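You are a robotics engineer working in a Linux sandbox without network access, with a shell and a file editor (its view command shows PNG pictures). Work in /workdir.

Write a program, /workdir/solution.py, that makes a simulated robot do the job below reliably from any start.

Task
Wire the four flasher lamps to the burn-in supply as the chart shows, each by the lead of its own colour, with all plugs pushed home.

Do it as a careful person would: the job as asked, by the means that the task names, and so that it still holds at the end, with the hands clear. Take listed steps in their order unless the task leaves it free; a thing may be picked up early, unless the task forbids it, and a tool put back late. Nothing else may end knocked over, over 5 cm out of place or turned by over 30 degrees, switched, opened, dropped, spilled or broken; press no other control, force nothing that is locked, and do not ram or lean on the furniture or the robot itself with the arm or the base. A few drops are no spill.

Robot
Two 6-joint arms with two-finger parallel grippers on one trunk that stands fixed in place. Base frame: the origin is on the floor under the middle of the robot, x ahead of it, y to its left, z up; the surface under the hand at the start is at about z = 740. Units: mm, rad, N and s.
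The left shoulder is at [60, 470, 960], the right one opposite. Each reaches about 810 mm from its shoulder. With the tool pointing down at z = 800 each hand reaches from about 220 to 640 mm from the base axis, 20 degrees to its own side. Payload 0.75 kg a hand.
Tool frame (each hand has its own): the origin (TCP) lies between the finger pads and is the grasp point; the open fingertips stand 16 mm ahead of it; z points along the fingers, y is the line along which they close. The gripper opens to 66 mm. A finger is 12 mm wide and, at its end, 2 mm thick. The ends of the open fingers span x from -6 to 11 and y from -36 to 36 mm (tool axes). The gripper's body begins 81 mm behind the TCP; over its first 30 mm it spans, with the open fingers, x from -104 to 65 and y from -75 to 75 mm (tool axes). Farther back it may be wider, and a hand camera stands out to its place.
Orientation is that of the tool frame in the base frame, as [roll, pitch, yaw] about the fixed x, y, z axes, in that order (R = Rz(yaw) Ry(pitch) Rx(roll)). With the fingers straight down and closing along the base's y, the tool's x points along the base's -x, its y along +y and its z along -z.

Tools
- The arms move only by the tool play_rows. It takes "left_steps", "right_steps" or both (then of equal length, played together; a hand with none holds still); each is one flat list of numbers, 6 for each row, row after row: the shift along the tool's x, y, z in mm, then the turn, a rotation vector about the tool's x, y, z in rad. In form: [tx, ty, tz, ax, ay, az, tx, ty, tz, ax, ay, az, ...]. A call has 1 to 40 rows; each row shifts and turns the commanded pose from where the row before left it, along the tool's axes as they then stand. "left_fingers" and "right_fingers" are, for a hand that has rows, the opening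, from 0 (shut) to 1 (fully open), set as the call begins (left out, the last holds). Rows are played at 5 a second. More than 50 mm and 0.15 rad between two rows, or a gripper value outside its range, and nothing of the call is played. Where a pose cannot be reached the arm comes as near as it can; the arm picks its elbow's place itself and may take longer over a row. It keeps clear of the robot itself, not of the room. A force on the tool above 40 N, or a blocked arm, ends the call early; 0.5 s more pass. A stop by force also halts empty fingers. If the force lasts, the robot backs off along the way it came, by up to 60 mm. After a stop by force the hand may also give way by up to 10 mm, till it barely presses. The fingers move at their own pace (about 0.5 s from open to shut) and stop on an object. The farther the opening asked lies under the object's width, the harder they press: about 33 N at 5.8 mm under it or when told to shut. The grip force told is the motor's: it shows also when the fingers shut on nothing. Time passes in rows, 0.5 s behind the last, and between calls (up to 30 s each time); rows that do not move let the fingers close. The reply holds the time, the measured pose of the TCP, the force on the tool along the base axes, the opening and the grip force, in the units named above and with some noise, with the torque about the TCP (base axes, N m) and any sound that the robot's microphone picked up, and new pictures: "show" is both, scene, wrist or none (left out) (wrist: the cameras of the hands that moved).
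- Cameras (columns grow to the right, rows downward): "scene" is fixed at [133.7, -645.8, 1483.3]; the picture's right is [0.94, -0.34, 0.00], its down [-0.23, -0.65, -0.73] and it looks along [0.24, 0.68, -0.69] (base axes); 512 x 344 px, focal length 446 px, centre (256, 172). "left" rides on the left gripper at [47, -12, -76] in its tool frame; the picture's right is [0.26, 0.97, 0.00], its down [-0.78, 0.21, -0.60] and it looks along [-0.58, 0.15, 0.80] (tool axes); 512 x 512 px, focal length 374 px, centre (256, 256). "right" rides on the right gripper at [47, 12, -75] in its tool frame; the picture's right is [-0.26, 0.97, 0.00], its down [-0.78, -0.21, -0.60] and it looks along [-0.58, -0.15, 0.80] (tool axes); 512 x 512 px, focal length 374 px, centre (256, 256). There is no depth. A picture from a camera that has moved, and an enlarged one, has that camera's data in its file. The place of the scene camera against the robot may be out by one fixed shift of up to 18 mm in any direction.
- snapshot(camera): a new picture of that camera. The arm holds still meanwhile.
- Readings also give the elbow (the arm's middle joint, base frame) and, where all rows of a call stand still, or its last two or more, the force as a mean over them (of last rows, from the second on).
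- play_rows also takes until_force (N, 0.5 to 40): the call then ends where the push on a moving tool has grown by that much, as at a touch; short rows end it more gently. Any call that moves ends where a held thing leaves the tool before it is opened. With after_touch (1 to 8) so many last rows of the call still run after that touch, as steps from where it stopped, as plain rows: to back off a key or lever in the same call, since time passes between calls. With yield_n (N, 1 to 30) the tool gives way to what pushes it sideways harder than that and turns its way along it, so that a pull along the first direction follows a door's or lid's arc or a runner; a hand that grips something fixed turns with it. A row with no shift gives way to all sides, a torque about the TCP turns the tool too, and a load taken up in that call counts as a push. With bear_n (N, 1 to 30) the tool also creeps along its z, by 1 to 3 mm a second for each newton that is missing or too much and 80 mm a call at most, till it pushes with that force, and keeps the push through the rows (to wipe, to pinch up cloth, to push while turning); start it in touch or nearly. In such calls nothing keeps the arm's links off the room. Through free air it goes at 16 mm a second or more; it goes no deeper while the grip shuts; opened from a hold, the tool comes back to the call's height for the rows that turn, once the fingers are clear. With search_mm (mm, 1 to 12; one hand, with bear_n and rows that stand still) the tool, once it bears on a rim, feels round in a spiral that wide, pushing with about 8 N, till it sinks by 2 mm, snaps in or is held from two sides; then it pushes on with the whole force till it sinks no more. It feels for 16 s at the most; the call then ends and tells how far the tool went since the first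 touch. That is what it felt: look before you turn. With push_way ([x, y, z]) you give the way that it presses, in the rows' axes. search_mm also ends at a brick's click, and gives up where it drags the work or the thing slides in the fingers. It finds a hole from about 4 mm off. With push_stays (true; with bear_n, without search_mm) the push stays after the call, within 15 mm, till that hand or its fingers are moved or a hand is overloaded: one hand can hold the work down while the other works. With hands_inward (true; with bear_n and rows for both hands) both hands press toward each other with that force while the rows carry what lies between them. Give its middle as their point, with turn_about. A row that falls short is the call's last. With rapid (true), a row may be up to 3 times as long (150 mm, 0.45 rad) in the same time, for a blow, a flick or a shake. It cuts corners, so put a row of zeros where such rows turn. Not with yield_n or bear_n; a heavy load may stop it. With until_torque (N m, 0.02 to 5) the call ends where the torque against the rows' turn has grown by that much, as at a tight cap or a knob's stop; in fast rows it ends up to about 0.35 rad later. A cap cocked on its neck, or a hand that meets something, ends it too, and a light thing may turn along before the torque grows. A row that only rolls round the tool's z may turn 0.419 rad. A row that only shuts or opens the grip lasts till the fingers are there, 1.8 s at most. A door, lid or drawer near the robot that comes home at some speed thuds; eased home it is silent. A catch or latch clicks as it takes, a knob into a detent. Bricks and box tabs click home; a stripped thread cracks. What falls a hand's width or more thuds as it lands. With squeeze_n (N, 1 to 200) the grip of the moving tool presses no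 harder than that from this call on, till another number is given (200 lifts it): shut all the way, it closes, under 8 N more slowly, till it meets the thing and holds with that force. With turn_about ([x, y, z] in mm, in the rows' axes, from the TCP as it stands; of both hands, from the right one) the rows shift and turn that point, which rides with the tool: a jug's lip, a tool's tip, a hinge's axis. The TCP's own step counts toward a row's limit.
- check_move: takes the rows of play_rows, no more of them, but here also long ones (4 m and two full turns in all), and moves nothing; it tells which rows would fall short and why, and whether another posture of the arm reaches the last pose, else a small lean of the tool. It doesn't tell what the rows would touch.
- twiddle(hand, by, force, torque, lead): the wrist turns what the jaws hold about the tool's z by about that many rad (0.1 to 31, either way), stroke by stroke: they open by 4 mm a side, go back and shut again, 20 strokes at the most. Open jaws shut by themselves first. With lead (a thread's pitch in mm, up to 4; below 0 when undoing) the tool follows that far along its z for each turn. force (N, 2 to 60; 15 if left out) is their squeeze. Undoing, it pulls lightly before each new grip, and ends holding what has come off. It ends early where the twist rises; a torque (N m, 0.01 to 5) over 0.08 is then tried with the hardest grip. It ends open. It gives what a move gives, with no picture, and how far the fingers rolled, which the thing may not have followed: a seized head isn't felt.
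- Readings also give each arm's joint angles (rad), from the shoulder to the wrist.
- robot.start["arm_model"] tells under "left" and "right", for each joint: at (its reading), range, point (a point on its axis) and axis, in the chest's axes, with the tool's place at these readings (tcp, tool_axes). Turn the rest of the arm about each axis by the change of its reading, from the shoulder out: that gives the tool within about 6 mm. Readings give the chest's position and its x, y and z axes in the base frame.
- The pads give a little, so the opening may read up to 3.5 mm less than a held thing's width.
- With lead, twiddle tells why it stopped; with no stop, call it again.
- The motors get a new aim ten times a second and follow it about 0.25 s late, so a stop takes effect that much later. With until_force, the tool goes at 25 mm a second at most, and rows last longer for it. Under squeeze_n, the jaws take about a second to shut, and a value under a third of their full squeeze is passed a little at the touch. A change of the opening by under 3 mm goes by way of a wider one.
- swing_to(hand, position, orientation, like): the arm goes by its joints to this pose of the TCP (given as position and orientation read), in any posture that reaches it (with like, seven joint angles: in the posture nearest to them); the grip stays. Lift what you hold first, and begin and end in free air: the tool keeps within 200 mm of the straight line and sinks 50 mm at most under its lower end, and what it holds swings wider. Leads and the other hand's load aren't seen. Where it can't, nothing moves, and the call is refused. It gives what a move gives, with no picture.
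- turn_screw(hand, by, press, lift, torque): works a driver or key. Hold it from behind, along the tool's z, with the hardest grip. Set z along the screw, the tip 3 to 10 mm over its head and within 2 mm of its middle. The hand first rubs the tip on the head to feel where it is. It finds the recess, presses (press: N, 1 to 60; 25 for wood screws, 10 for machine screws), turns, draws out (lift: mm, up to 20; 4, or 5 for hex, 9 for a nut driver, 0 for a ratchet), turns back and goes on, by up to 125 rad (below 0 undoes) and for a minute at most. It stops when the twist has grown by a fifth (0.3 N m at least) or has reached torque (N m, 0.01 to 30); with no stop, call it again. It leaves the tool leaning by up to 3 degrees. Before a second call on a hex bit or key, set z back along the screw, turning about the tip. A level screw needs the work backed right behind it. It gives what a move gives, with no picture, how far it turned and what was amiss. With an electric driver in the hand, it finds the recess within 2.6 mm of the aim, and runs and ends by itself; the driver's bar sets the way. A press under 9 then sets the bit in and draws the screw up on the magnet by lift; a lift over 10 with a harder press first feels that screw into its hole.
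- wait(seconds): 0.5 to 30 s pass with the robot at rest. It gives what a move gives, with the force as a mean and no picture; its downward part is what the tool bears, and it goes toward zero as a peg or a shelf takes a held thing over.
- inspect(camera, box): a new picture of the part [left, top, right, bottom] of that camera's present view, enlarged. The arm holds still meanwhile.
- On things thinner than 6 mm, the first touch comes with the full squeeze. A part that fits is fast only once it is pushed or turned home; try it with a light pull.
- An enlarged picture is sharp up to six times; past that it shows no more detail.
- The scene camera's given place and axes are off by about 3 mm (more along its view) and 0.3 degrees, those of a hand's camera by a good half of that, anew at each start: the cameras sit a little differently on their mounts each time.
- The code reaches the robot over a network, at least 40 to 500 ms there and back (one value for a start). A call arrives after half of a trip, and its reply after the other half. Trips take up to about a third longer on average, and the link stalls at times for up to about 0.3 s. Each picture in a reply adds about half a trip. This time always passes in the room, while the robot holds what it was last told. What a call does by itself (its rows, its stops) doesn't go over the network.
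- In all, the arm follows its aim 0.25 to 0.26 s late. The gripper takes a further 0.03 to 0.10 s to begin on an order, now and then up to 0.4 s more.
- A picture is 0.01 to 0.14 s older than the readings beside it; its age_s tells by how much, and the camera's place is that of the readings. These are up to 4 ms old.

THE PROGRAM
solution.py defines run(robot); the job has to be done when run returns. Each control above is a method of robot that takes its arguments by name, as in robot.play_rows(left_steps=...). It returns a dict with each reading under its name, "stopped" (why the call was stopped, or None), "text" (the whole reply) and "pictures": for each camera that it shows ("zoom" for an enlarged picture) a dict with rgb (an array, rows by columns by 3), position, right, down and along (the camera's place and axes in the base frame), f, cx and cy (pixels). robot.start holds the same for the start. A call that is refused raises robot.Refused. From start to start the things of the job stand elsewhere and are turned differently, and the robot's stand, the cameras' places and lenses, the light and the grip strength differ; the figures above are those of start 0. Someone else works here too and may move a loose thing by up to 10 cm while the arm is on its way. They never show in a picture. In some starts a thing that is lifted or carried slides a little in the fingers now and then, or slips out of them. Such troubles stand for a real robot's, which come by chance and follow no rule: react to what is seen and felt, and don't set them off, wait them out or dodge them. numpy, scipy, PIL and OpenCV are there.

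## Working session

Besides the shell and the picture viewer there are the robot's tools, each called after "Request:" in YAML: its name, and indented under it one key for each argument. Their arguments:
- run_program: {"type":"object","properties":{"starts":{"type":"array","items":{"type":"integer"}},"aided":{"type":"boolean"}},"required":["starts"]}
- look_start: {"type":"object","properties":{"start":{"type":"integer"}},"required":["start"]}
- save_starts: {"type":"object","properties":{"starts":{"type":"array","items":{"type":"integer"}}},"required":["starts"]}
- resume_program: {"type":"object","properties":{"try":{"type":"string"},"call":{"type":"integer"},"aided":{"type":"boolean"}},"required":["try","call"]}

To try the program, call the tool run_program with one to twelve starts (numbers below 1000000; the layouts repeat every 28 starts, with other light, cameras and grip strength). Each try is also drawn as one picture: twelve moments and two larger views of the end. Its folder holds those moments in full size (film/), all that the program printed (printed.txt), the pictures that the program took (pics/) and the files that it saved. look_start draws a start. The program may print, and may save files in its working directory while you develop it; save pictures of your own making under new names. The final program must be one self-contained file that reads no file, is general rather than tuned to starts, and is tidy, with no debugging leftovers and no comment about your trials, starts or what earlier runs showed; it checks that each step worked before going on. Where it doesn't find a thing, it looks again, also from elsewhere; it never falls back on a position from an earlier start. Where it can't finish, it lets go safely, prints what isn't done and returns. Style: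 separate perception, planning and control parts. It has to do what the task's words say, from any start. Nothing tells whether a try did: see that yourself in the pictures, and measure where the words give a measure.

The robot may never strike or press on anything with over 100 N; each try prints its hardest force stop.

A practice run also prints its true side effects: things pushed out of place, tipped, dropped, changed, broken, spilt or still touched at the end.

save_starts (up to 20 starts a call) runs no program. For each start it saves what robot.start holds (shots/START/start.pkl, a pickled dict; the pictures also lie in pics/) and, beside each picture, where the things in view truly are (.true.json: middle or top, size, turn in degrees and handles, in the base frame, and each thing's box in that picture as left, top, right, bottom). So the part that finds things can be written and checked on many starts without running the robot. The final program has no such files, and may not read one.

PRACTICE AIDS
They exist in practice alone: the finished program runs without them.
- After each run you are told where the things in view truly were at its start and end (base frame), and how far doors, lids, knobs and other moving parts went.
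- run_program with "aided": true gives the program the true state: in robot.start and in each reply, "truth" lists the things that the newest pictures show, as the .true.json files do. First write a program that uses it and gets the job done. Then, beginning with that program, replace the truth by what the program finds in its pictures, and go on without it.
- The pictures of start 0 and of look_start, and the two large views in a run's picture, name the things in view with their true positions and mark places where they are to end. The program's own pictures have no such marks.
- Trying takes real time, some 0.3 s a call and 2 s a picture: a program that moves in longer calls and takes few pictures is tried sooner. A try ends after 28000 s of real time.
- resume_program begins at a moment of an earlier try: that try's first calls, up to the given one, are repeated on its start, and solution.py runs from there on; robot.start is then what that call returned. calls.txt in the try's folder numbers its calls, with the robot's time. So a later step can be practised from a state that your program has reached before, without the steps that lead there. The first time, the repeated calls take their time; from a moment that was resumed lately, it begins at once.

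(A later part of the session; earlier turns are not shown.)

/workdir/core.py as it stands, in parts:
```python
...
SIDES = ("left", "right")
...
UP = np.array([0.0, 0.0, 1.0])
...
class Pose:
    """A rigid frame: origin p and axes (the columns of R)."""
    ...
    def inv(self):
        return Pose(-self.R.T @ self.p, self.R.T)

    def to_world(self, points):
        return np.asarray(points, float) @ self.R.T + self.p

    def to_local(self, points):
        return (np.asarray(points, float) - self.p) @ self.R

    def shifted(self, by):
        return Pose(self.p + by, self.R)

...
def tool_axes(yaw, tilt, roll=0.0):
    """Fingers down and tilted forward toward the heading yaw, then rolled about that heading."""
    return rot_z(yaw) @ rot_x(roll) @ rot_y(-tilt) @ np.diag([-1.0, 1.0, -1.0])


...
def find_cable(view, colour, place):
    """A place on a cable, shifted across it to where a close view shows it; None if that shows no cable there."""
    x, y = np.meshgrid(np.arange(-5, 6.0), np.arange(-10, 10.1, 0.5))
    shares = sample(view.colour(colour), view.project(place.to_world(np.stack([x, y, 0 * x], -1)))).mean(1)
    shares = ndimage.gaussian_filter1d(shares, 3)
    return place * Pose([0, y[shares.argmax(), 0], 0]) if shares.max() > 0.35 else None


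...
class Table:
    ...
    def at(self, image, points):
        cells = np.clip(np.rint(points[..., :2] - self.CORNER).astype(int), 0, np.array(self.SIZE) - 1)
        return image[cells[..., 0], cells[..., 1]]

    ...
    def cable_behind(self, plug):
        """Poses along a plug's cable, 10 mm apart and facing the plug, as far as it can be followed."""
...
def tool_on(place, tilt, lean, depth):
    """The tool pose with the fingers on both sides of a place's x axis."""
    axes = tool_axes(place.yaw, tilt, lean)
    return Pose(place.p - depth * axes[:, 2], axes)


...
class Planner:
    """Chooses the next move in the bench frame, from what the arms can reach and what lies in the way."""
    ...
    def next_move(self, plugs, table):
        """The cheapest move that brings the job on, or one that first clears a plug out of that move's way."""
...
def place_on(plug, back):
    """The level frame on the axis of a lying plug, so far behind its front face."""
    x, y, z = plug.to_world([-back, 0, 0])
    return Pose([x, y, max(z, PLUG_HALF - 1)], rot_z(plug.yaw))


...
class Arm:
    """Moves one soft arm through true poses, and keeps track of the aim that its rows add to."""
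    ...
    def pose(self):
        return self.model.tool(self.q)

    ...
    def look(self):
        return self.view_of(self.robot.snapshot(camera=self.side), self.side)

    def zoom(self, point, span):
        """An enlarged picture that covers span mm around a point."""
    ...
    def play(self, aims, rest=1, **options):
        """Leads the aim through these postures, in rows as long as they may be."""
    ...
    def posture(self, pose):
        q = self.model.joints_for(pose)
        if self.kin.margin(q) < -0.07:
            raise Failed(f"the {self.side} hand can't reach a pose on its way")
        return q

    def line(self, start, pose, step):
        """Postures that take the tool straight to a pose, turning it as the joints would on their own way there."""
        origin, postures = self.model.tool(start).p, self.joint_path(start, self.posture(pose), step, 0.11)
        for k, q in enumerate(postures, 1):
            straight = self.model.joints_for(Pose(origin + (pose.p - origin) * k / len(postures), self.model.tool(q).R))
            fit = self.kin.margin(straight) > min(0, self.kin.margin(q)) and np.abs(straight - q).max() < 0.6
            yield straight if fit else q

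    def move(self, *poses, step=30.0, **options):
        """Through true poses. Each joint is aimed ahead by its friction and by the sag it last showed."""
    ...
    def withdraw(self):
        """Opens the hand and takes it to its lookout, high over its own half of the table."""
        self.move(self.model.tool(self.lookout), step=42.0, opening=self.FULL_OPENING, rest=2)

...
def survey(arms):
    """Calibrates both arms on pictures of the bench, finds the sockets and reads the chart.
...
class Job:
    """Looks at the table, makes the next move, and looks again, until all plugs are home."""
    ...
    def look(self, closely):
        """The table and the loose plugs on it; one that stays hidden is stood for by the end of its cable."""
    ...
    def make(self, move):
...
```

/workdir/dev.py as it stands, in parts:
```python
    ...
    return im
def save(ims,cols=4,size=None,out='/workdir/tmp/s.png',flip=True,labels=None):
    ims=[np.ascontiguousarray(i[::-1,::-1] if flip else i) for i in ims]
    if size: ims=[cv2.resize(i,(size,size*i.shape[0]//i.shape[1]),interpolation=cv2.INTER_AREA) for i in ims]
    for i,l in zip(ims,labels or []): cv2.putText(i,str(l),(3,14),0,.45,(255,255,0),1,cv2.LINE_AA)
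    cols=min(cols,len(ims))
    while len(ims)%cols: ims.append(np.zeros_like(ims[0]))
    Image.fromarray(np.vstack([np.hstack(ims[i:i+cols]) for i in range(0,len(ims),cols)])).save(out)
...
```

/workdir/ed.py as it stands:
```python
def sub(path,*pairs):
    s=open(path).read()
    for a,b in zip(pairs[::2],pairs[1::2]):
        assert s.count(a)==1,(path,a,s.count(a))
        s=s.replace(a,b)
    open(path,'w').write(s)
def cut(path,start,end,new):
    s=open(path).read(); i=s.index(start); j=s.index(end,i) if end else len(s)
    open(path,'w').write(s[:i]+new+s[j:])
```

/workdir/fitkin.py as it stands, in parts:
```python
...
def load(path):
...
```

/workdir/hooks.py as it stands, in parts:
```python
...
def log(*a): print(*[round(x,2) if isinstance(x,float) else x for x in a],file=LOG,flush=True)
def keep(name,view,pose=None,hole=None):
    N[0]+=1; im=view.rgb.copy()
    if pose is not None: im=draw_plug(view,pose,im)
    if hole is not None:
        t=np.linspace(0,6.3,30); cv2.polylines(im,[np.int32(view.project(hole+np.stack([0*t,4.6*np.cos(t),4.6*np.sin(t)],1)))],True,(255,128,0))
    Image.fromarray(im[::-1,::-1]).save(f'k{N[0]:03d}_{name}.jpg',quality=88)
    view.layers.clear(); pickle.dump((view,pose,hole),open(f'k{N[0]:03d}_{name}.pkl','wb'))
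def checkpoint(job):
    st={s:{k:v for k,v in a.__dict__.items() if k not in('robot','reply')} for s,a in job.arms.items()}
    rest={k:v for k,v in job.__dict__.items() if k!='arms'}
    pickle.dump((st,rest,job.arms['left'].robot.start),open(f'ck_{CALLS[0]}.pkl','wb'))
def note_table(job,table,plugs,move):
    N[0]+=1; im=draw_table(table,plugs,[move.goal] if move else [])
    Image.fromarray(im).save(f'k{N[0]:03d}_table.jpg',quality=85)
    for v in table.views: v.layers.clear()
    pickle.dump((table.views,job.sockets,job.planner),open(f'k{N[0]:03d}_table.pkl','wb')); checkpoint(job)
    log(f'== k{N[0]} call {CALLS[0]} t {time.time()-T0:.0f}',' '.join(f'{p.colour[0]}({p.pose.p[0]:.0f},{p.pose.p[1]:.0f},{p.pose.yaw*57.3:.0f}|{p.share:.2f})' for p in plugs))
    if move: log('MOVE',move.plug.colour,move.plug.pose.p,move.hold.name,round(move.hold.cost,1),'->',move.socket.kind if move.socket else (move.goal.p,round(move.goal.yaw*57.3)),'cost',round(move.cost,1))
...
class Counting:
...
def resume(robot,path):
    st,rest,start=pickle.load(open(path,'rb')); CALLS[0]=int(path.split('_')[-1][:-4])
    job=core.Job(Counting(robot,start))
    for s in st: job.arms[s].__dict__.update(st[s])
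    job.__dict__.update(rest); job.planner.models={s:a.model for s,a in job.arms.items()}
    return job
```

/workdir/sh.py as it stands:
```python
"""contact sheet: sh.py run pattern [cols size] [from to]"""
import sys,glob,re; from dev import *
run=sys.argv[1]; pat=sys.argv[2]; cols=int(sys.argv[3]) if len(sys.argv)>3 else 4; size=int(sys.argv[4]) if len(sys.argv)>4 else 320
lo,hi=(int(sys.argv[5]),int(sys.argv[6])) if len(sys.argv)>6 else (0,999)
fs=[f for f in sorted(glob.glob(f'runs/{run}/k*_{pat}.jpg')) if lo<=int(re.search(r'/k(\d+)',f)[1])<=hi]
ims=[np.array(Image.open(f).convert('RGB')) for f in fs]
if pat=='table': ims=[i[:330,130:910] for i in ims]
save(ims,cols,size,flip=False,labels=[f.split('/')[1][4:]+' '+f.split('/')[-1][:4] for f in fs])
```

```bash
cd /workdir; cat > t_body.py <<'E'
from dev import *
from scipy.optimize import least_squares
rows=pickle.load(open('tmp/probe.pkl','rb'))
D=[]
for s,side,y,z,yaw,tilt,lean,row,why,short in rows:
    if why and 'body' in why and row>4:
        x=340-7*(row-4)+short; D.append((s,side,x,y,z,yaw,tilt,lean))
for z0 in (755,810,870):
    print('z',z0)
    for d in sorted([d for d in D if d[4]==z0 and d[6]==0.35 and d[7]==0],key=lambda d:abs(d[3])): print('  ',d[0],d[1][0],np.round(d[2:6],1))
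print(sum(1 for r in rows if r[8] and 'body' in r[8] and r[7]<=4))
pickle.dump(D,open('tmp/D.pkl','wb'))
E
python t_body.py | head -70
```

```text
z 755
   0 l [260.    3.2 755.    1. ]
   5 r [253.   -9.6 755.    1.5]
   5 l [259.   -9.7 755.   -0.9]
   0 l [252.   18.6 755.    0.6]
   5 l [250.   38.1 755.    0.5]
   5 r [260.   38.7 755.    1.2]
   5 l [247.   48.1 755.   -1.7]
   5 r [261.  -64.4 755.    0.4]
   5 r [258.   68.8 755.    0.8]
   5 l [253.   85.2 755.    1.5]
   0 l [242.   86.5 755.    1.8]
   5 l [249.   94.1 755.    1.6]
   0 r [258.  -94.8 755.   -0.8]
   5 l [264.  103.2 755.   -0. ]
   0 r [ 242.  -104.8  755.    -1.8]
   5 r [259.  109.2 755.    0.9]
   0 l [254.  132.5 755.    1.5]
   5 l [265.  138.  755.   -0.2]
   5 l [261.  143.8 755.    0.2]
   0 l [255.  145.6 755.    1.4]
   0 r [ 242.  -154.4  755.    -1.8]
   5 l [260.  163.9 755.    0.9]
   0 r [ 264.  -181.6  755.    -0. ]
   5 r [ 260.  -195.1  755.    -1.3]
   5 r [ 258.  -248.2  755.    -0.7]
z 810
   0 l [214.   -9.3 810.   -0.4]
   0 l [218.   27.6 810.   -0.5]
   0 l [202.  -33.2 810.    0.1]
   5 r [211.   35.  810.    0.3]
   0 r [225.  -56.7 810.    0.7]
   0 l [225.   57.4 810.    0.7]
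   5 r [231.  -58.8 810.   -1. ]
   0 l [199.  -76.6 810.   -0.1]
   0 l [221.   94.6 810.   -1.8]
   0 l [222.  123.1 810.    0.5]
   0 r [ 212.  -169.3  810.     0.2]
   5 r [ 224.  -179.8  810.    -1.9]
   5 l [235.  228.1 810.   -1.2]
   0 r [ 230.  -232.4  810.    -0.7]
z 870
0
```

View /workdir/start0/pics/000_scene.png

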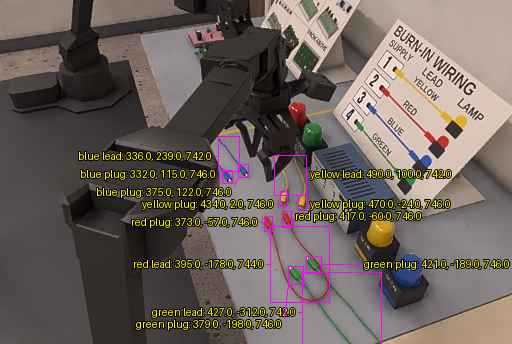

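```bash
cd /workdir; cat > t_body.py <<'E'
from dev import *
from scipy.optimize import least_squares
D=pickle.load(open('tmp/D.pkl','rb'))
P=[Pose(d[2:5],tool_axes(*d[5:8])) for d in D]
print(len(P),Counter(d[4] for d in D))
p=np.array([q.p for q in P]); R=np.array([q.R for q in P])
def dist(c,X,Z): return np.hypot(np.maximum(c[:,0]-X,0),np.maximum(c[:,2]-Z,0))
def f(v,n):
    X,Z=v[:2]; s=v[2:].reshape(n,3)
    return np.min([dist(p+R@np.array([a,0,b]),X,Z)-r for a,b,r in s],0)
rng=np.random.default_rng(0)
for n in (1,2,3):
    best=None
    for t in range(30):
        v0=np.r_[rng.uniform(150,220),rng.uniform(720,780),np.c_[rng.normal(0,15,n),-rng.uniform(0,120,n),rng.uniform(40,90,n)].ravel()]
        r=least_squares(f,v0,args=(n,),loss='soft_l1')
        if best is None or r.cost<best.cost: best=r
    print(n,best.x.round(1),np.percentile(np.abs(best.fun),[50,90,100]).round(1))
for d,e in zip(D,best.fun):
    if abs(e)>5: print(d[:2],np.round(d[2:],2),round(e,1))
E
python t_body.py; grep "MOVE blue" -A3 runs/019_start5/log.txt | grep "MOVE\|^grip" | cut -c1-120| tail -14
```

```text
212 Counter({np.int64(755): 133, np.int64(810): 79})
1 [257.6 889.8 -12.8 -79.5   0. ] [0. 0. 0.]
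2 [ 255.4  869.6  -19.7 -107.4    0.   -13.3  -53.1   -0. ] [0. 0. 0.]
3 [ 279.4  837.7   -3.2  -83.2   -0.3   -6.8  -18.3    0.    -8.7 -112.1    8. ] [0. 0. 0.]
MOVE blue [-238.9   94.7    4.6] ('blue', 0, 'left') 2.0 -> (array([-144.,  -90.,    6.]), -20) cost 3.9
MOVE blue [-240.7   97.     4.9] ('blue', 1, 'left') 2.5 -> (array([-157., -135.,    6.]), -60) cost 4.4
MOVE blue [-240.7   97.1    4.9] ('blue', 'body', 'left') 2.5 -> (array([-196.,  -60.,    6.]), -60) cost 4.6
MOVE blue [-240.4   96.7    5.2] ('blue', 2, 'left') 3.0 -> (array([-105., -135.,    6.]), -60) cost 5.0
MOVE blue [-240.1   96.9    4.8] ('blue', 3, 'left') 3.5 -> (array([-196., -105.,    6.]), -80) cost 5.5
MOVE blue [-240.2   96.8    4.9] ('blue', 4, 'left') 4.0 -> (array([-105., -180.,    6.]), -60) cost 6.0
MOVE blue [-240.2   97.2    5.5] ('blue', 0, 'left') 4.0 -> (array([-196.,  -15.,    6.]), -20) cost 6.1
MOVE blue [-240.3   97.6    6.1] ('blue', 5, 'left') 4.5 -> (array([-157., -180.,    6.]), -40) cost 6.5
grip [ 1.6 -0.5  0.7] 2.2
MOVE blue [-204.4 -213.3    4.3] ('blue', 'body', 'right') 0.0 -> lamp cost 0.3
MOVE blue [-206.1 -213.4    3.3] ('blue', 'body', 'right') 2.0 -> lamp cost 2.3
grip [ 0.4 -0.3 -0.2] 11.0
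MOVE blue [-170.4   97.2    7. ] ('blue', 'body', 'left') 2.2 -> supply cost 2.5
grip [ 0.5 -0.7 -1.1] 10.7
```

```bash
cd /workdir; python - <<'E'
from ed import *
sub('t_body.py',"def dist(c,X,Z): return np.hypot(np.maximum(c[:,0]-X,0),np.maximum(c[:,2]-Z,0))",
"def dist(c,X,Z): return np.hypot(np.maximum(c[:,0]-X,0),np.maximum(c[:,2]-Z,0))+np.minimum(np.maximum(c[:,0]-X,c[:,2]-Z),0)")
sub('t_body.py',"for n in (1,2,3):","for n in (1,2,3,4):")
E
python t_body.py
```

```text
212 Counter({np.int64(755): 133, np.int64(810): 79})
1 [228.  874.1 -19.  -87.9  22.2] [ 2.8  6.  17.7]
2 [ 262.5  875.4  -17.9 -110.8  -11.    -8.4  -36.9  -29.4] [ 1.5  5.7 22. ]
3 [ 289.9  906.3  -40.  -167.8    5.2   -9.3  -39.3  -57.8  -17.9 -113.7  -39. ] [ 1.4  4.8 19.5]
4 [ 282.4  899.3  -26.7 -135.3  -17.2  -17.8 -114.7  -31.8   32.2  -65.6  -79.4   -9.4  -40.   -50.1] [ 1.5  4.  19.4]
(0, 'right') [ 208.   -243.71  755.     -0.2    -0.2    -0.25] -5.6
(0, 'left') [269.   256.34 755.     0.28   0.6    0.  ] -7.9
(0, 'right') [ 274.   -255.87  755.     -0.64    0.6     0.  ] -7.9
(0, 'right') [ 271.   -106.3   755.     -0.58    0.6     0.  ] -7.9
(0, 'left') [210.    18.19 755.     0.36  -0.2    0.  ] -6.2
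(0, 'left') [270.    86.05 755.     1.54  -0.2   -0.25] -6.1
(0, 'left') [202.    22.35 755.     0.18  -0.2    0.  ] -13.4
(0, 'left') [223.   240.45 755.    -0.99  -0.2   -0.25] 7.9
(0, 'right') [ 201.   -194.9   755.     -0.15   -0.2     0.  ] -14.3
(5, 'left') [250.   174.18 810.    -0.81   0.35   0.25] 7.0
(5, 'left') [210.   245.22 755.    -0.3   -0.2    0.  ] -5.9
(5, 'right') [274.    84.69 755.     0.85   0.6    0.  ] -7.9
(5, 'left') [195.   228.28 755.    -0.08  -0.2   -0.25] -19.4
(5, 'left') [274.     6.1  755.    -0.62   0.6    0.  ] -7.9
(5, 'right') [ 254.   -149.41  810.     -1.25    0.6     0.25] 8.1
(5, 'right') [ 259.   -138.77  810.     -0.93    0.6     0.25] 10.3
(5, 'right') [228.   -91.65 755.    -0.94   0.    -0.25] 5.6
```

```bash
cd /workdir; cat > t_body2.py <<'E'
from dev import *
D=pickle.load(open('tmp/D.pkl','rb'))
im=np.full((720,700,3),255,np.uint8); k=2.4
px=lambda p:(int((p[0]-90)*k),int((1020-p[2])*k))
for x in range(100,380,20): cv2.line(im,px((x,0,720)),px((x,0,1020)),(225,225,225)); cv2.putText(im,str(x),px((x,0,724)),0,.4,(0,0,0))
for z in range(740,1020,20): cv2.line(im,px((90,0,z)),px((380,0,z)),(225,225,225)); cv2.putText(im,str(z),px((91,0,z)),0,.4,(0,0,0))
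for d in D:
    P=Pose(d[2:5],tool_axes(*d[5:8])); cv2.line(im,px(P.p),px(P.to_world([0,0,-200])),(255,0,0) if d[0] else (0,0,255),1,cv2.LINE_AA)
Image.fromarray(im).save('tmp/s.png')
E
python t_body2.py
```

```text
(no output)
```

View /workdir/tmp/s.png

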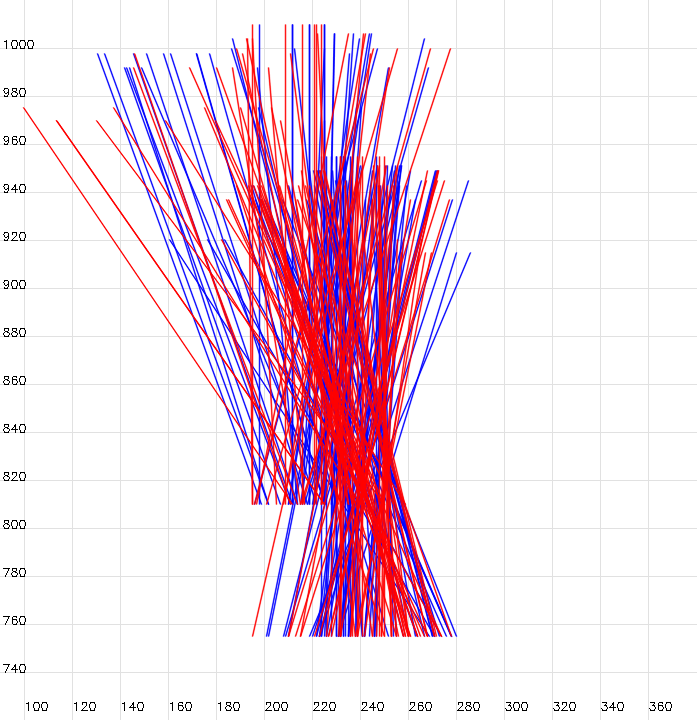

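```bash
cd /workdir; cat > t_body.py <<'E'
from dev import *
from scipy.optimize import least_squares
D=pickle.load(open('tmp/D.pkl','rb'))
P=[Pose(d[2:5],tool_axes(*d[5:8])) for d in D]
p=np.array([q.p for q in P]); R=np.array([q.R for q in P])
def dist(c,X,Z): return np.hypot(np.maximum(c[:,0]-X,0),np.maximum(c[:,2]-Z,0))+np.minimum(np.maximum(c[:,0]-X,c[:,2]-Z),0)
def f(v,n):
    X,Z=v[:2]; s=v[2:].reshape(n,4)
    return np.min([dist(p+R@np.array([a,y*sg,b]),X,Z)-r for a,y,b,r in s for sg in (1,-1)],0)
rng=np.random.default_rng(0)
for n in (1,2,3):
    best=None
    for t in range(25):
        v0=np.r_[rng.uniform(100,200),rng.uniform(720,820),np.c_[rng.normal(0,30,n),rng.uniform(0,50,n),-rng.uniform(0,120,n),rng.uniform(30,100,n)].ravel()]
        r=least_squares(f,v0,args=(n,),loss='soft_l1',bounds=(np.r_[0,600,np.tile([-150,-1,-250,0],n)],np.r_[300,950,np.tile([150,100,30,200],n)]))
        if best is None or r.cost<best.cost: best=r
    print(n,best.x.round(1),np.percentile(np.abs(best.fun),[50,90,100]).round(1))
for d,e in zip(D,best.fun):
    if abs(e)>5: print(d[:2],np.round(d[2:],2),round(e,1))
E
python t_body.py
```

```text
1 [228.5 876.5 -17.1   3.  -87.9  18.7] [ 2.9  6.1 16.6]
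2 [232.3 846.8  -6.4  18.2 -92.1   0.1  -9.1   0.  -37.7   0. ] [ 1.4  5.9 20.4]
3 [213.  841.9  21.9   0.  -87.3   0.   -1.9  36.8 -88.1   1.5  -6.3  10.6 -43.4  10.9] [ 1.3  4.  14.1]
(0, 'left') [269.   256.34 755.     0.28   0.6    0.  ] -8.8
(0, 'right') [226.   -93.14 755.     0.78   0.     0.25] 6.9
(0, 'left') [202.    22.35 755.     0.18  -0.2    0.  ] -9.3
(0, 'left') [224.   151.32 755.     0.66   0.     0.25] 5.4
(0, 'left') [223.   240.45 755.    -0.99  -0.2   -0.25] 7.2
(0, 'right') [ 201.   -194.9   755.     -0.15   -0.2     0.  ] -9.8
(5, 'right') [196.    19.95 810.     0.22  -0.2    0.25] -5.0
(5, 'left') [250.   174.18 810.    -0.81   0.35   0.25] 6.4
(5, 'left') [225.    -6.65 810.     0.04   0.6    0.25] -7.2
(5, 'right') [225.    -0.38 810.    -0.03   0.6   -0.25] -7.2
(5, 'left') [227.    55.52 755.    -1.19   0.    -0.25] 5.9
(5, 'right') [ 227.   -127.66  755.     -1.17    0.     -0.25] 6.0
(5, 'left') [195.   228.28 755.    -0.08  -0.2   -0.25] -14.1
(5, 'right') [ 254.   -149.41  810.     -1.25    0.6     0.25] 5.5
(5, 'right') [ 259.   -138.77  810.     -0.93    0.6     0.25] 7.9
(5, 'right') [228.   -91.65 755.    -0.94   0.    -0.25] 7.5
(5, 'left') [250.    38.07 755.     0.46   0.35   0.  ] -8.4
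```

```bash
cd /workdir; grep "^== k2[468]\|^== k30" runs/019_start11/log.txt | cut -c1-150; python sh.py 019_start11 hover 4 380 25 31; ls runs/019_start11 | grep ck_ | tr '\n' ' '; sort -k3 -n -r runs/019_start11/times.txt | head -3; awk '{s[$2 $6]+=$3;n[$2 $6]++} END{for(k in s) print k,n[k],s[k]}' runs/019_start11/times.txt; tail -1 runs/019_start11/times.txt
```

```text
== k24 call 216 t 673 y(-28,105,-8|1.00) y(-93,60,3|0.87) g(-181,-62,77|0.95) g(-224,-52,77|0.93)
== k26 call 227 t 699 y(-28,105,-8|0.96) y(-90,46,-8|0.89) g(-181,-62,77|0.97) g(-224,-53,78|0.95)
== k28 call 238 t 722 y(-28,104,-8|0.99) y(-86,40,-12|0.89) g(-181,-63,76|0.91) g(-224,-54,77|0.89)
== k30 call 249 t 746 y(-28,104,-8|1.00) y(-87,31,-22|0.86) g(-181,-64,76|0.89) g(-223,-54,77|0.88)
ck_112.pkl ck_124.pkl ck_150.pkl ck_165.pkl ck_192.pkl ck_216.pkl ck_227.pkl ck_238.pkl ck_249.pkl ck_26.pkl ck_265.pkl ck_28.pkl ck_290.pkl ck_305.pkl ck_332.pkl ck_347.pkl ck_372.pkl ck_383.pkl ck_408.pkl ck_54.pkl ck_70.pkl ck_97.pkl 158 play_rows 17.1 469 342.9 None
105 play_rows 16.3 319 250.4 None
174 play_rows 13.4 526 372.5 None
play_rowswrist 20 88.9
inspectNone 31 35.4
snapshotNone 42 43.7
play_rowsNone 317 896.2
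410 inspect 0.7 1102 None None
```

View /workdir/tmp/s.png

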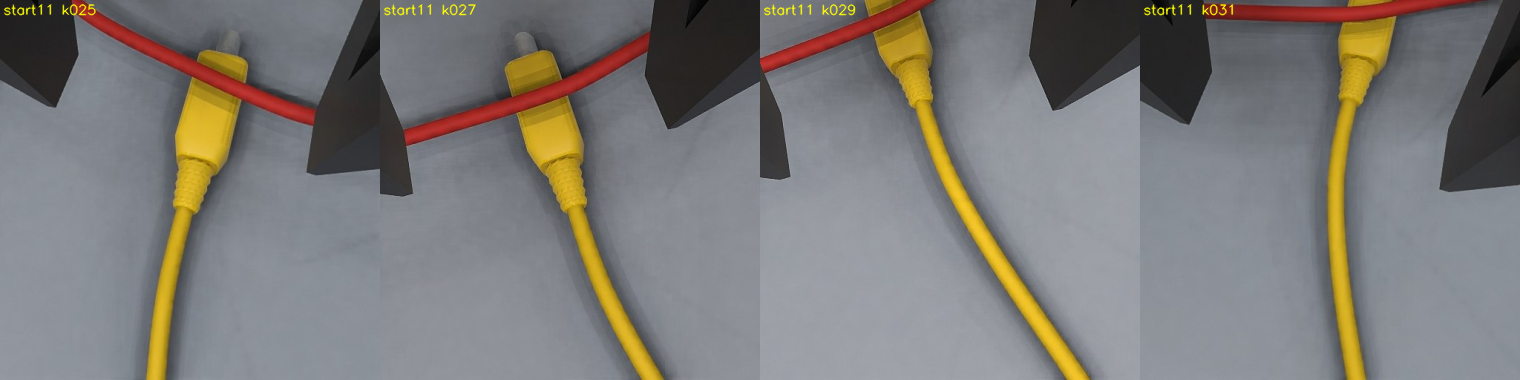

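```bash
cd /workdir; cat > solution.py <<'E'
import sys; sys.path.insert(0,'/workdir')
import hooks, core
from core import *
def run(robot):
    job=hooks.resume(robot,'/workdir/runs/019_start11/ck_216.pkl')
    orig=Arm.grip
    def grip(self,opening,rows=3,**o):
        hooks.keep('hover',self.zoom(self.pose.to_world([0,0,14]),60))
        w=orig(self,opening,rows,**o); print('grip',opening,w,self.pose.p,self.reply[self.side+'_finger_force'],self.force)
        hooks.keep('hover',self.zoom(self.pose.to_world([0,0,14]),60))
        return w
    Arm.grip=grip
    job.MOST_MOVES=1
    for k in range(3):
        table,plugs=job.look(False); move=job.planner.next_move(plugs,table); hooks.note_table(job,table,plugs,move)
        print(move.hold.name,(move.hold.place.inv()*move.hold.tool).R.round(2).tolist())
        job.make(move)
E
```

```text
(no output)
```

Request:
resume_program:
  try: "019_start11"
  call: 216

```text
start 11: the program ran to its end; ended at 508 s after 40 calls; force stops 0; side effects: none; picture: runs/021_start11/film.png
truly, at the start (base frame, mm): blue lead middle [402.0, 92.0, 742.0]; blue plug middle [317.0, 3.0, 746.0], turned 62.0 degrees; blue plug middle [353.0, -21.0, 746.0], turned 63.0 degrees; yellow lead middle [479.0, 211.0, 743.0]; yellow plug middle [417.0, 111.0, 746.0], turned 60.0 degrees; yellow plug middle [454.0, 88.0, 746.0], turned 58.0 degrees; green lead middle [291.0, -233.0, 742.0]; green plug middle [296.0, -110.0, 746.0], turned -99.0 degrees; green plug middle [339.0, -120.0, 746.0], turned -109.0 degrees; red lead middle [452.0, -248.0, 742.0]; red plug middle [402.0, -135.0, 746.0], turned -70.0 degrees; red plug middle [444.0, -125.0, 746.0], turned -81.0 degrees; orange terminal plug middle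 [483.0, 385.0, 760.0], turned 90.0 degrees; black knob middle [353.0, 415.0, 749.0], turned -90.0 degrees; timer card middle [525.0, 385.0, 769.0], turned -90.0 degrees; parts holder middle [483.0, 408.0, 748.0], turned -90.0 degrees
truly, at the end (base frame, mm): blue lead middle [477.0, -122.0, 775.0]; blue plug middle [509.0, -67.0, 778.0], turned 91.0 degrees; blue plug middle [509.0, -298.0, 778.0], turned 87.0 degrees; yellow lead middle [423.0, 91.0, 747.0]; yellow plug middle [443.0, 18.0, 749.0], turned 8.0 degrees; yellow plug middle [512.0, 54.0, 746.0], turned 147.0 degrees; green lead middle [291.0, -232.0, 742.0]; green plug middle [296.0, -110.0, 746.0], turned -78.0 degrees; green plug middle [339.0, -118.0, 746.0], turned -111.0 degrees; red lead middle [420.0, 92.0, 758.0]; red plug middle [510.0, 209.0, 778.0], turned 117.0 degrees; red plug middle [509.0, -22.0, 778.0], turned -96.0 degrees; yellow fuse middle [439.0, 385.0, 760.0], turned 0.0 degrees; black knob middle [353.0, 415.0, 749.0], turned -90.0 degrees; buzzer middle [439.0, 431.0, 761.0], turned -90.0 degrees; orange terminal plug middle [483.0, 385.0, 760.0], turned 90.0 degrees
('yellow', 2, 'left') [[-1.0, -0.0, 0.0], [0.0, 1.0, 0.0], [0.0, 0.0, -1.0]]
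grip 0 0.0 [-62.3 116.5  22.3] 15.9 [0.1 0.2 2. ]
Trying again, as the fingers shut to 0.0 mm, which is not the yellow lead.
grip 20 19.9 [-63.5 117.3  20. ] 0.1 [-2.1  2.3  1.9]
('yellow', 3, 'left') [[-1.0, -0.0, 0.0], [0.0, 1.0, 0.0], [0.0, 0.0, -1.0]]
Trying again, as the yellow lead is not where it was seen.
grip 39.8 39.8 [-78.6 138.9  63.6] 0.0 [ 0.4 -0.6  1.8]
('yellow', 2, 'left') [[-1.0, 0.0, 0.0], [-0.0, 1.0, 0.0], [0.0, 0.0, -1.0]]
Trying again, as the yellow lead is not where it was seen.
grip 39.9 39.9 [-83.1 126.7  62.4] 0.1 [ 0.5 -0.4  1.9]
```

```bash
cd /workdir; cat > solution.py <<'E'
import sys; sys.path.insert(0,'/workdir')
import hooks, core
from core import *
def run(robot):
    job=hooks.resume(robot,'/workdir/runs/019_start11/ck_28.pkl')
    table,plugs=job.look(False)
    for colour,side in (('green','right'),('blue','left')):
        arm=job.arms[side]
        plug=max([p for p in plugs if p.colour==colour],key=lambda p:p.pose.p[0])
        for k,place in ((2,list(table.cable_behind(plug))[3]),(0,place_on(plug.pose,32))):
          for depth,lean in ((14,0),(12,0),(10,0),(8,0),(14,.3),(10,.3)):
            tool=tool_on(place,0,lean,depth)
            arm.move(tool.shifted(48*UP),opening=40,rest=2)
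            view=arm.zoom(place.p,80); pl=find_cable(view,colour,place)
            if pl is None: print('none'); continue
            tool=tool_on(pl,0,lean,depth)
            arm.move(tool.shifted(18*UP),opening=16,step=15.); arm.move(tool.shifted(9*UP)); f0=arm.force[2]; arm.move(tool,step=5.)
            f1=arm.force[2]; m=tool.to_local(arm.pose.p); w=arm.grip(0); tip=arm.pose.to_world([0,0,16.5])[2]
            arm.move(arm.pose.shifted(10*UP)); w2=arm.width
            if depth==14: hooks.keep('hover',arm.zoom(arm.pose.to_world([0,0,14]),50))
            print(colour,k,depth,lean,'miss',m,'tip z %.1f'%tip,'dF %.1f'%(f1-f0),'w',w,w2)
            arm.move(tool.shifted(2*UP)); arm.grip(16)
        arm.move(tool.shifted(100*UP)); arm.withdraw()
E
```

```text
(no output)
```

Request:
resume_program:
  try: "019_start11"
  call: 28

```text
start 11: the program ran to its end; ended at 380 s after 230 calls; force stops 0; side effects: none; picture: runs/022_start11/film.png
truly, at the start (base frame, mm): blue lead middle [402.0, 92.0, 742.0]; blue plug middle [317.0, 3.0, 746.0], turned 62.0 degrees; blue plug middle [353.0, -21.0, 746.0], turned 63.0 degrees; yellow lead middle [479.0, 211.0, 743.0]; yellow plug middle [417.0, 111.0, 746.0], turned 60.0 degrees; yellow plug middle [454.0, 88.0, 746.0], turned 58.0 degrees; green lead middle [291.0, -233.0, 742.0]; green plug middle [296.0, -110.0, 746.0], turned -99.0 degrees; green plug middle [339.0, -120.0, 746.0], turned -109.0 degrees; red lead middle [452.0, -248.0, 742.0]; red plug middle [402.0, -135.0, 746.0], turned -70.0 degrees; red plug middle [444.0, -125.0, 746.0], turned -81.0 degrees; orange terminal plug middle [483.0, 385.0, 760.0], turned 90.0 degrees; black knob middle [353.0, 415.0, 749.0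], turned -90.0 degrees; timer card middle [525.0, 385.0, 769.0], turned -90.0 degrees; parts holder middle [483.0, 408.0, 748.0], turned -90.0 degrees
truly, at the end (base frame, mm): blue lead middle [402.0, 91.0, 742.0]; blue plug middle [316.0, 3.0, 746.0], turned 62.0 degrees; blue plug middle [354.0, -25.0, 746.0], turned 61.0 degrees; yellow lead middle [479.0, 211.0, 743.0]; yellow plug middle [417.0, 111.0, 746.0], turned 59.0 degrees; yellow plug middle [454.0, 88.0, 746.0], turned 58.0 degrees; green lead middle [292.0, -232.0, 742.0]; green plug middle [296.0, -110.0, 746.0], turned -97.0 degrees; green plug middle [344.0, -119.0, 746.0], turned -114.0 degrees; red lead middle [452.0, -248.0, 742.0]; red plug middle [402.0, -135.0, 746.0], turned -70.0 degrees; red plug middle [444.0, -125.0, 746.0], turned -81.0 degrees; yellow fuse middle [439.0, 385.0, 760.0], turned 0.0 degrees; black knob middle [353.0, 415.0, 749.0], turned -90.0 degrees; buzzer middle [439.0, 431.0, 761.0], turned -90.0 degrees; orange terminal plug middle [483.0, 385.0, 760.0], turned 90.0 degrees
green 2 14 0 miss [-1.4  1.  -0.4] tip z -0.3 dF 0.3 w 0.0 0.0
green 2 12 0 miss [-0.4 -1.1  0. ] tip z -3.5 dF -0.2 w 0.0 0.0
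green 2 10 0 miss [ 1.2 -0.8 -0. ] tip z -4.4 dF 0.2 w 2.8 2.8
green 2 8 0 miss [1.2 0.8 1. ] tip z -7.4 dF 0.5 w 2.1 2.1
green 2 14 0.3 miss [ 0.2  0.3 -0.3] tip z -0.7 dF 0.5 w 0.0 0.0
green 2 10 0.3 miss [-0.  -0.1 -0.1] tip z -4.5 dF 5.6 w 2.8 2.8
green 0 14 0 miss [ 0.2 -0.1 -0.4] tip z 1.2 dF 0.2 w 0.1 0.1
green 0 12 0 miss [-1.3 -0.8 -0.1] tip z 0.4 dF 1.1 w 0.2 0.2
green 0 10 0 miss [ 0.5 -0.3 -0.5] tip z -1.4 dF -1.5 w 4.3 4.3
green 0 8 0 miss [1.  0.4 0.6] tip z -4.5 dF 0.6 w 4.8 4.8
green 0 14 0.3 miss [-0.9 -1.1 -0.8] tip z 2.6 dF -0.1 w 0.0 0.0
green 0 10 0.3 miss [-1.3  1.4 -0.6] tip z -0.9 dF -0.2 w 4.8 4.8
blue 2 14 0 miss [ 0.3 -0.1 -0.9] tip z -1.5 dF 0.5 w 0.2 0.2
blue 2 12 0 miss [ 0.3  1.5 -1.6] tip z -1.6 dF 0.1 w 0.2 0.2
blue 2 10 0 miss [ 0.  -0.2 -0. ] tip z -4.5 dF 0.7 w 2.3 2.3
blue 2 8 0 miss [-1.3  2.4 -2.9] tip z -4.7 dF 0.0 w 2.0 2.0
blue 2 14 0.3 miss [-0.4 -0.  -0.5] tip z -0.2 dF 0.3 w 0.0 0.0
blue 2 10 0.3 miss [-0.2  1.2 -1.9] tip z -3.0 dF 5.9 w 2.9 2.9
blue 0 14 0 miss [ 0.4 -0.5  1.3] tip z 0.9 dF -0.7 w 4.5 4.5
blue 0 12 0 miss [-0.2 -3.2  3.4] tip z -3.3 dF -1.6 w 4.8 4.8
blue 0 10 0 miss [0.  0.9 0.2] tip z -1.9 dF -0.7 w 4.7 4.7
blue 0 8 0 miss [-0.3  0.1  1.4] tip z -5.4 dF 0.3 w 4.1 4.1
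blue 0 14 0.3 miss [ 0.1 -0.   0.7] tip z 2.0 dF 0.1 w 0.1 0.1
blue 0 10 0.3 miss [ 0.2 -0.1 -0.3] tip z -2.0 dF -0.3 w 4.1 4.2
```

```bash
cd /workdir; cat > solution.py <<'E'
import sys; sys.path.insert(0,'/workdir')
import hooks, core
from core import *
def run(robot):
    job=Job(hooks.Counting(robot)); job.sockets=survey(job.arms); job.planner=Planner({s:a.model for s,a in job.arms.items()},job.sockets); hooks.checkpoint(job)
    table,plugs=job.look(False)
    for side in SIDES:
        arm=job.arms[side]
        by=job.arms[side].model.base.p[1]
        ys=np.arange(0,140,10)*(1 if side=='left' else -1)+by
        c=np.array([[x,y,0] for x in np.arange(-190,-100,10) for y in ys]); p=c[table.at(table.room,c).argmax()].astype(float)
        hooks.log(side,p,'err',arm.model.errors[6:9])
        for opening,tilt in ((0,0),(20,0),(20,.35)):
            P=lambda z:tool_on(Pose(p+z*UP),tilt,0,16.5)
            arm.move(P(60),opening=opening); arm.move(P(14)); arm.move(P(7)); arm.move(P(4))
            aim0=arm.aim.copy(); q0=arm.posture(P(4)); out=[]
            for z in np.arange(2,-17,-2.):
                arm.play([aim0+arm.posture(P(z))-q0],rest=2); out.append((arm.pose.to_world([0,0,16.5])[2],arm.force[2]))
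            if tilt==0: hooks.keep('hover',arm.zoom(arm.pose.to_world([0,0,14]),50))
            hooks.log(opening,tilt,np.array(out)[:,0],np.array(out)[:,1].round(0)); arm.move(P(40))
        arm.withdraw()
E
```

```text
(no output)
```

Request:
run_program:
  starts: [11,3,7,26]

```text
start 11: the program ran to its end; ended at 240 s after 124 calls; force stops 0; side effects: none; picture: runs/023_start11/film.png
truly, at the start (base frame, mm): blue lead middle [402.0, 92.0, 742.0]; blue plug middle [317.0, 3.0, 746.0], turned 62.0 degrees; blue plug middle [353.0, -21.0, 746.0], turned 63.0 degrees; yellow lead middle [479.0, 211.0, 743.0]; yellow plug middle [417.0, 111.0, 746.0], turned 60.0 degrees; yellow plug middle [454.0, 88.0, 746.0], turned 58.0 degrees; green lead middle [291.0, -233.0, 742.0]; green plug middle [296.0, -110.0, 746.0], turned -99.0 degrees; green plug middle [339.0, -120.0, 746.0], turned -109.0 degrees; red lead middle [452.0, -248.0, 742.0]; red plug middle [402.0, -135.0, 746.0], turned -70.0 degrees; red plug middle [444.0, -125.0, 746.0], turned -81.0 degrees; orange terminal plug middle [483.0, 385.0, 760.0], turned 90.0 degrees; black knob middle [353.0, 415.0, 749.0], turned -90.0 degrees; timer card middle [525.0, 385.0, 769.0], turned -90.0 degrees; parts holder middle [483.0, 408.0, 748.0], turned -90.0 degrees
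truly, at the end (base frame, mm): blue lead middle [402.0, 92.0, 742.0]; blue plug middle [317.0, 3.0, 746.0], turned 62.0 degrees; blue plug middle [353.0, -21.0, 746.0], turned 63.0 degrees; yellow lead middle [479.0, 211.0, 743.0]; yellow plug middle [417.0, 111.0, 746.0], turned 60.0 degrees; yellow plug middle [454.0, 88.0, 746.0], turned 58.0 degrees; green lead middle [291.0, -233.0, 742.0]; green plug middle [296.0, -110.0, 746.0], turned -99.0 degrees; green plug middle [339.0, -120.0, 746.0], turned -109.0 degrees; red lead middle [452.0, -248.0, 742.0]; red plug middle [402.0, -135.0, 746.0], turned -70.0 degrees; red plug middle [444.0, -125.0, 746.0], turned -81.0 degrees; yellow fuse middle [439.0, 385.0, 760.0], turned 0.0 degrees; black knob middle [353.0, 415.0, 749.0], turned -90.0 degrees; buzzer middle [439.0, 431.0, 761.0], turned -90.0 degrees; orange terminal plug middle [483.0, 385.0, 760.0], turned 90.0 degrees

start 3: the program ran to its end; ended at 245 s after 124 calls; force stops 0; side effects: none; picture: runs/023_start3/film.png
truly, at the start (base frame, mm): blue lead middle [380.0, 185.0, 742.0]; blue plug middle [323.0, 76.0, 746.0], turned 79.0 degrees; blue plug middle [365.0, 63.0, 746.0], turned 79.0 degrees; yellow lead middle [456.0, 284.0, 742.0]; yellow plug middle [439.0, 162.0, 746.0], turned 102.0 degrees; yellow plug middle [483.0, 163.0, 746.0], turned 94.0 degrees; green lead middle [382.0, -114.0, 743.0]; green plug middle [308.0, -14.0, 746.0], turned -73.0 degrees; green plug middle [348.0, 3.0, 746.0], turned -143.0 degrees; red lead middle [447.0, -193.0, 743.0]; red plug middle [409.0, -76.0, 746.0], turned -38.0 degrees; red plug middle [436.0, -73.0, 746.0], turned -50.0 degrees; yellow fuse middle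 [439.0, 435.0, 760.0], turned 0.0 degrees
truly, at the end (base frame, mm): blue lead middle [380.0, 185.0, 742.0]; blue plug middle [323.0, 76.0, 746.0], turned 79.0 degrees; blue plug middle [365.0, 63.0, 746.0], turned 79.0 degrees; yellow lead middle [456.0, 284.0, 742.0]; yellow plug middle [439.0, 162.0, 746.0], turned 102.0 degrees; yellow plug middle [483.0, 163.0, 746.0], turned 94.0 degrees; green lead middle [382.0, -114.0, 743.0]; green plug middle [308.0, -14.0, 746.0], turned -73.0 degrees; green plug middle [348.0, 3.0, 746.0], turned -143.0 degrees; red lead middle [447.0, -193.0, 743.0]; red plug middle [409.0, -76.0, 746.0], turned -38.0 degrees; red plug middle [436.0, -73.0, 746.0], turned -50.0 degrees; yellow fuse middle [439.0, 435.0, 760.0], turned 0.0 degrees; scrap tray middle [433.0, -450.0, 755.0], turned -90.0 degrees; orange terminal plug middle [483.0, 435.0, 760.0], turned 90.0 degrees; timer card middle [525.0, 435.0, 769.0], turned -90.0 degrees

start 7: the program ran to its end; ended at 282 s after 124 calls; force stops 0; side effects: none; picture: runs/023_start7/film.png
truly, at the start (base frame, mm): blue lead middle [297.0, 122.0, 742.0]; blue plug middle [297.0, -2.0, 746.0], turned 107.0 degrees; blue plug middle [340.0, 6.0, 746.0], turned 107.0 degrees; yellow lead middle [401.0, 80.0, 742.0]; yellow plug middle [404.0, -43.0, 746.0], turned 111.0 degrees; yellow plug middle [447.0, -34.0, 746.0], turned 103.0 degrees; green lead middle [361.0, -272.0, 742.0]; green plug middle [320.0, -156.0, 746.0], turned -77.0 degrees; green plug middle [363.0, -149.0, 746.0], turned -87.0 degrees; red lead middle [444.0, -297.0, 742.0]; red plug middle [430.0, -174.0, 746.0], turned -88.0 degrees; red plug middle [474.0, -177.0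, 746.0], turned -99.0 degrees; orange terminal plug middle [483.0, 385.0, 760.0], turned 90.0 degrees; black knob middle [353.0, 415.0, 749.0], turned -90.0 degrees; timer card middle [525.0, 385.0, 769.0], turned -90.0 degrees; scrap tray middle [433.0, -500.0, 755.0], turned -90.0 degrees
truly, at the end (base frame, mm): blue lead middle [297.0, 122.0, 742.0]; blue plug middle [297.0, -2.0, 746.0], turned 107.0 degrees; blue plug middle [340.0, 6.0, 746.0], turned 107.0 degrees; yellow lead middle [401.0, 80.0, 742.0]; yellow plug middle [404.0, -43.0, 746.0], turned 111.0 degrees; yellow plug middle [447.0, -34.0, 746.0], turned 103.0 degrees; green lead middle [361.0, -272.0, 742.0]; green plug middle [320.0, -156.0, 746.0], turned -77.0 degrees; green plug middle [363.0, -149.0, 746.0], turned -87.0 degrees; red lead middle [444.0, -297.0, 742.0]; red plug middle [430.0, -174.0, 746.0], turned -88.0 degrees; red plug middle [474.0, -177.0, 746.0], turned -99.0 degrees; yellow fuse middle [439.0, 385.0, 760.0], turned 0.0 degrees; black knob middle [353.0, 415.0, 749.0], turned -90.0 degrees; buzzer middle [439.0, 431.0, 761.0], turned -90.0 degrees; orange terminal plug middle [483.0, 385.0, 760.0], turned 90.0 degrees

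start 26: the program crashed; ended at 174 s after 73 calls; force stops 1, the hardest at 40 N; side effects: none; picture: runs/023_start26/film.png
truly, at the start (base frame, mm): blue lead middle [249.0, 60.0, 740.0]; blue plug middle [297.0, -53.0, 746.0], turned -132.0 degrees; blue plug middle [333.0, -29.0, 746.0], turned -157.0 degrees; yellow lead middle [443.0, 149.0, 742.0]; yellow plug middle [402.0, 33.0, 746.0], turned 91.0 degrees; yellow plug middle [445.0, 26.0, 746.0], turned 82.0 degrees; green lead middle [275.0, -238.0, 742.0]; green plug middle [287.0, -115.0, 746.0], turned -124.0 degrees; green plug middle [329.0, -127.0, 746.0], turned -125.0 degrees; red lead middle [359.0, -341.0, 742.0]; red plug middle [408.0, -227.0, 746.0], turned -118.0 degrees; red plug middle [444.0, -252.0, 746.0], turned -129.0 degrees; black knob middle [353.0, 365.0, 749.0], turned -90.0 degrees; orange terminal plug middle [483.0, 335.0, 760.0], turned 90.0 degrees
truly, at the end (base frame, mm): blue lead middle [249.0, 60.0, 740.0]; blue plug middle [297.0, -53.0, 746.0], turned -132.0 degrees; blue plug middle [333.0, -29.0, 746.0], turned -157.0 degrees; yellow lead middle [443.0, 149.0, 742.0]; yellow plug middle [402.0, 33.0, 746.0], turned 91.0 degrees; yellow plug middle [445.0, 26.0, 746.0], turned 82.0 degrees; green lead middle [275.0, -238.0, 742.0]; green plug middle [287.0, -115.0, 746.0], turned -124.0 degrees; green plug middle [329.0, -127.0, 746.0], turned -125.0 degrees; red lead middle [359.0, -341.0, 742.0]; red plug middle [408.0, -227.0, 746.0], turned -118.0 degrees; red plug middle [444.0, -252.0, 746.0], turned -129.0 degrees; yellow fuse middle [439.0, 335.0, 760.0], turned 0.0 degrees; black knob middle [353.0, 365.0, 749.0],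 turned -90.0 degrees; orange terminal plug middle [483.0, 335.0, 760.0], turned 90.0 degrees; buzzer middle [439.0, 381.0, 761.0], turned -90.0 degrees
Traceback (most recent call last):
  File "solution.py", line 18, in run
    arm.play([aim0+arm.posture(P(z))-q0],rest=2); out.append((arm.pose.to_world([0,0,16.5])[2],arm.force[2]))
    ~~~~~~~~^^^^^^^^^^^^^^^^^^^^^^^^^^^^^^^^^^^^
  File "/workdir/core.py", line 1267, in play
    self.send(rows[first:first + 40], **options)
    ~~~~~~~~~^^^^^^^^^^^^^^^^^^^^^^^^^^^^^^^^^^^
  File "/workdir/core.py", line 1255, in send
    raise Failed(f"the {self.side} arm was stopped: {self.reply['stopped'] or 'out of reach'}")
core.Failed: the left arm was stopped: stopped in row 3 (left hand): the force on the tool passed its limit at 40 N (the readings are from after the stop); the commanded pose is now the measured one
```

```bash
cd /workdir; for s in 11 3 7 26; do echo "## $s"; grep -v survey runs/023_start$s/log.txt | cut -c1-170; done; python - <<'E'
from dev import *
import glob
ims=[]
for s in (11,3,7):
    for f in sorted(glob.glob(f'runs/023_start{s}/k*_hover.pkl')):
        v,_,_=pickle.load(open(f,'rb')); st=pickle.load(open(f'runs/023_start{s}/ck_26.pkl','rb')) if 0 else None
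        ims.append(v.rgb)
save(ims,4,300)
E
```

```text
## 11
left [-190.   172.6    0. ] err [ 0.4 -0.   1.8]
0 0 [ 1.5  0.7 -1.8 -3.6 -5.  -6.5 -6.5 -6.5 -6.5 -6.6] [ 2.  2.  2.  1.  2.  6. 11. 12. 16. 20.]
20 0 [ 0.6 -2.1 -3.8 -5.7 -6.6 -6.6 -6.6 -6.7 -6.6 -6.7] [ 2.  2.  2.  2.  3.  7. 11. 14. 18. 23.]
20 0.35 [ 2.4  0.  -1.5 -3.2 -3.3 -3.4 -3.3 -3.4 -3.  -3. ] [ 2.  2.  2.  6.  9. 14. 18. 22. 26. 29.]
right [-110.    -7.4    0. ] err [ 1.1 -0.6  3.3]
0 0 [ 4.9  3.3  1.2 -0.6 -2.4 -5.2 -7.2 -7.2 -7.2 -7.2] [ 2.  2.  2.  2.  2.  2.  4.  6. 10. 12.]
20 0 [ 1.2 -0.5 -2.5 -3.9 -4.3 -6.9 -7.2 -7.2 -7.2 -7.2] [ 2.  2.  2.  2.  1.  2.  6.  8.  9. 11.]
20 0.35 [ 2.1  0.3 -2.2 -3.4 -3.5 -3.5 -3.5 -3.5 -3.5 -3.5] [ 2.  2.  2.  5.  8. 11. 14. 18. 19. 21.]
## 3
left [-110.     2.7    0. ] err [0.6 0.9 0.3]
0 0 [ 1.2  0.3 -0.3 -2.9 -3.  -3.  -3.1 -3.2 -3.2 -3.3] [ 2.  1.  2.  4.  6.  8. 10. 14. 15. 19.]
20 0 [ 2.6 -0.9 -1.5 -3.1 -3.1 -3.1 -3.2 -3.2 -3.3 -3.3] [ 2.  2.  2.  3.  6.  8. 10. 11. 13. 16.]
20 0.35 [3.3 0.9 0.6 0.6 0.5 0.5 0.5 0.2 0.2 0.1] [ 2.  2.  4.  7. 10. 12. 14. 17. 20. 24.]
right [-110.    -7.3    0. ] err [ 0.5  1.1 -2.5]
0 0 [0.7 0.6 0.6 0.6 0.6 0.6 0.6 0.5 0.5 0.5] [ 2.  4.  7.  9. 11. 13. 14. 16. 21. 23.]
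20 0 [3.2 0.7 0.7 0.6 0.6 0.6 0.6 0.6 0.6 0.6] [ 2.  3.  5.  7. 10. 11. 13. 16. 17. 20.]
20 0.35 [3.7 3.6 3.6 3.6 3.6 3.8 3.8 3.8 3.8 3.8] [ 4.  7.  8. 10. 13. 15. 17. 20. 21. 24.]
## 7
left [-170.   114.6    0. ] err [-2.1 -2.5 -3.1]
0 0 [ 3.3  1.5 -0.9 -1.6 -1.6 -1.6 -1.7 -1.7 -1.7 -1.7] [ 2.  2.  2.  4.  8. 11. 13. 17. 20. 22.]
20 0 [ 1.1  0.3 -1.1 -1.8 -1.8 -1.8 -1.8 -1.9 -1.9 -1.9] [ 2.  2.  2.  5.  7. 11. 14. 17. 20. 21.]
20 0.35 [1.3 0.3 0.3 0.3 0.4 0.3 0.3 0.3 0.1 0.1] [ 2.  4.  7.  9. 13. 17. 21. 23. 26. 30.]
right [-190.   -35.4    0. ] err [1.6 0.3 2.3]
0 0 [ 1.8 -1.  -2.9 -4.8 -5.6 -5.7 -5.7 -5.7 -5.7 -5.8] [ 2.  2.  2.  2.  7. 10. 13. 16. 19. 22.]
20 0 [ 3.1  1.1 -1.9 -4.9 -5.6 -5.6 -5.6 -5.6 -5.6 -5.7] [ 2.  2.  2.  2.  4.  6. 10. 14. 17. 20.]
20 0.35 [ 3.1  1.  -1.2 -1.7 -1.7 -1.7 -1.6 -1.6 -1.5 -1.6] [ 2.  2.  2.  6.  8. 13. 15. 20. 23. 28.]
## 26
left [-190.   226.6    0. ] err [ 1.7 -0.7 -1.7]
0 0 [ 2.8  0.4 -1.1 -2.1 -2.1 -2.1 -2.1 -2.2 -2.2 -2.2] [ 2.  2.  2.  6.  9. 12. 17. 20. 24. 27.]
20 0 [ 2.7 -0.4 -1.9 -1.9 -1.9 -1.9 -1.9 -1.9 -1.8 -1.8] [ 2.  2.  3.  8. 12. 15. 18. 22. 25. 29.]
   !! 73 {'stopped in row 3 (left hand)': 'the force on the tool passed its limit at 40 N (the readings are from after the stop); the commanded pose is now the measured o
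STOP [-195.8  227.8   16.1] [-13.9  14.3  33.9] 21.3
```

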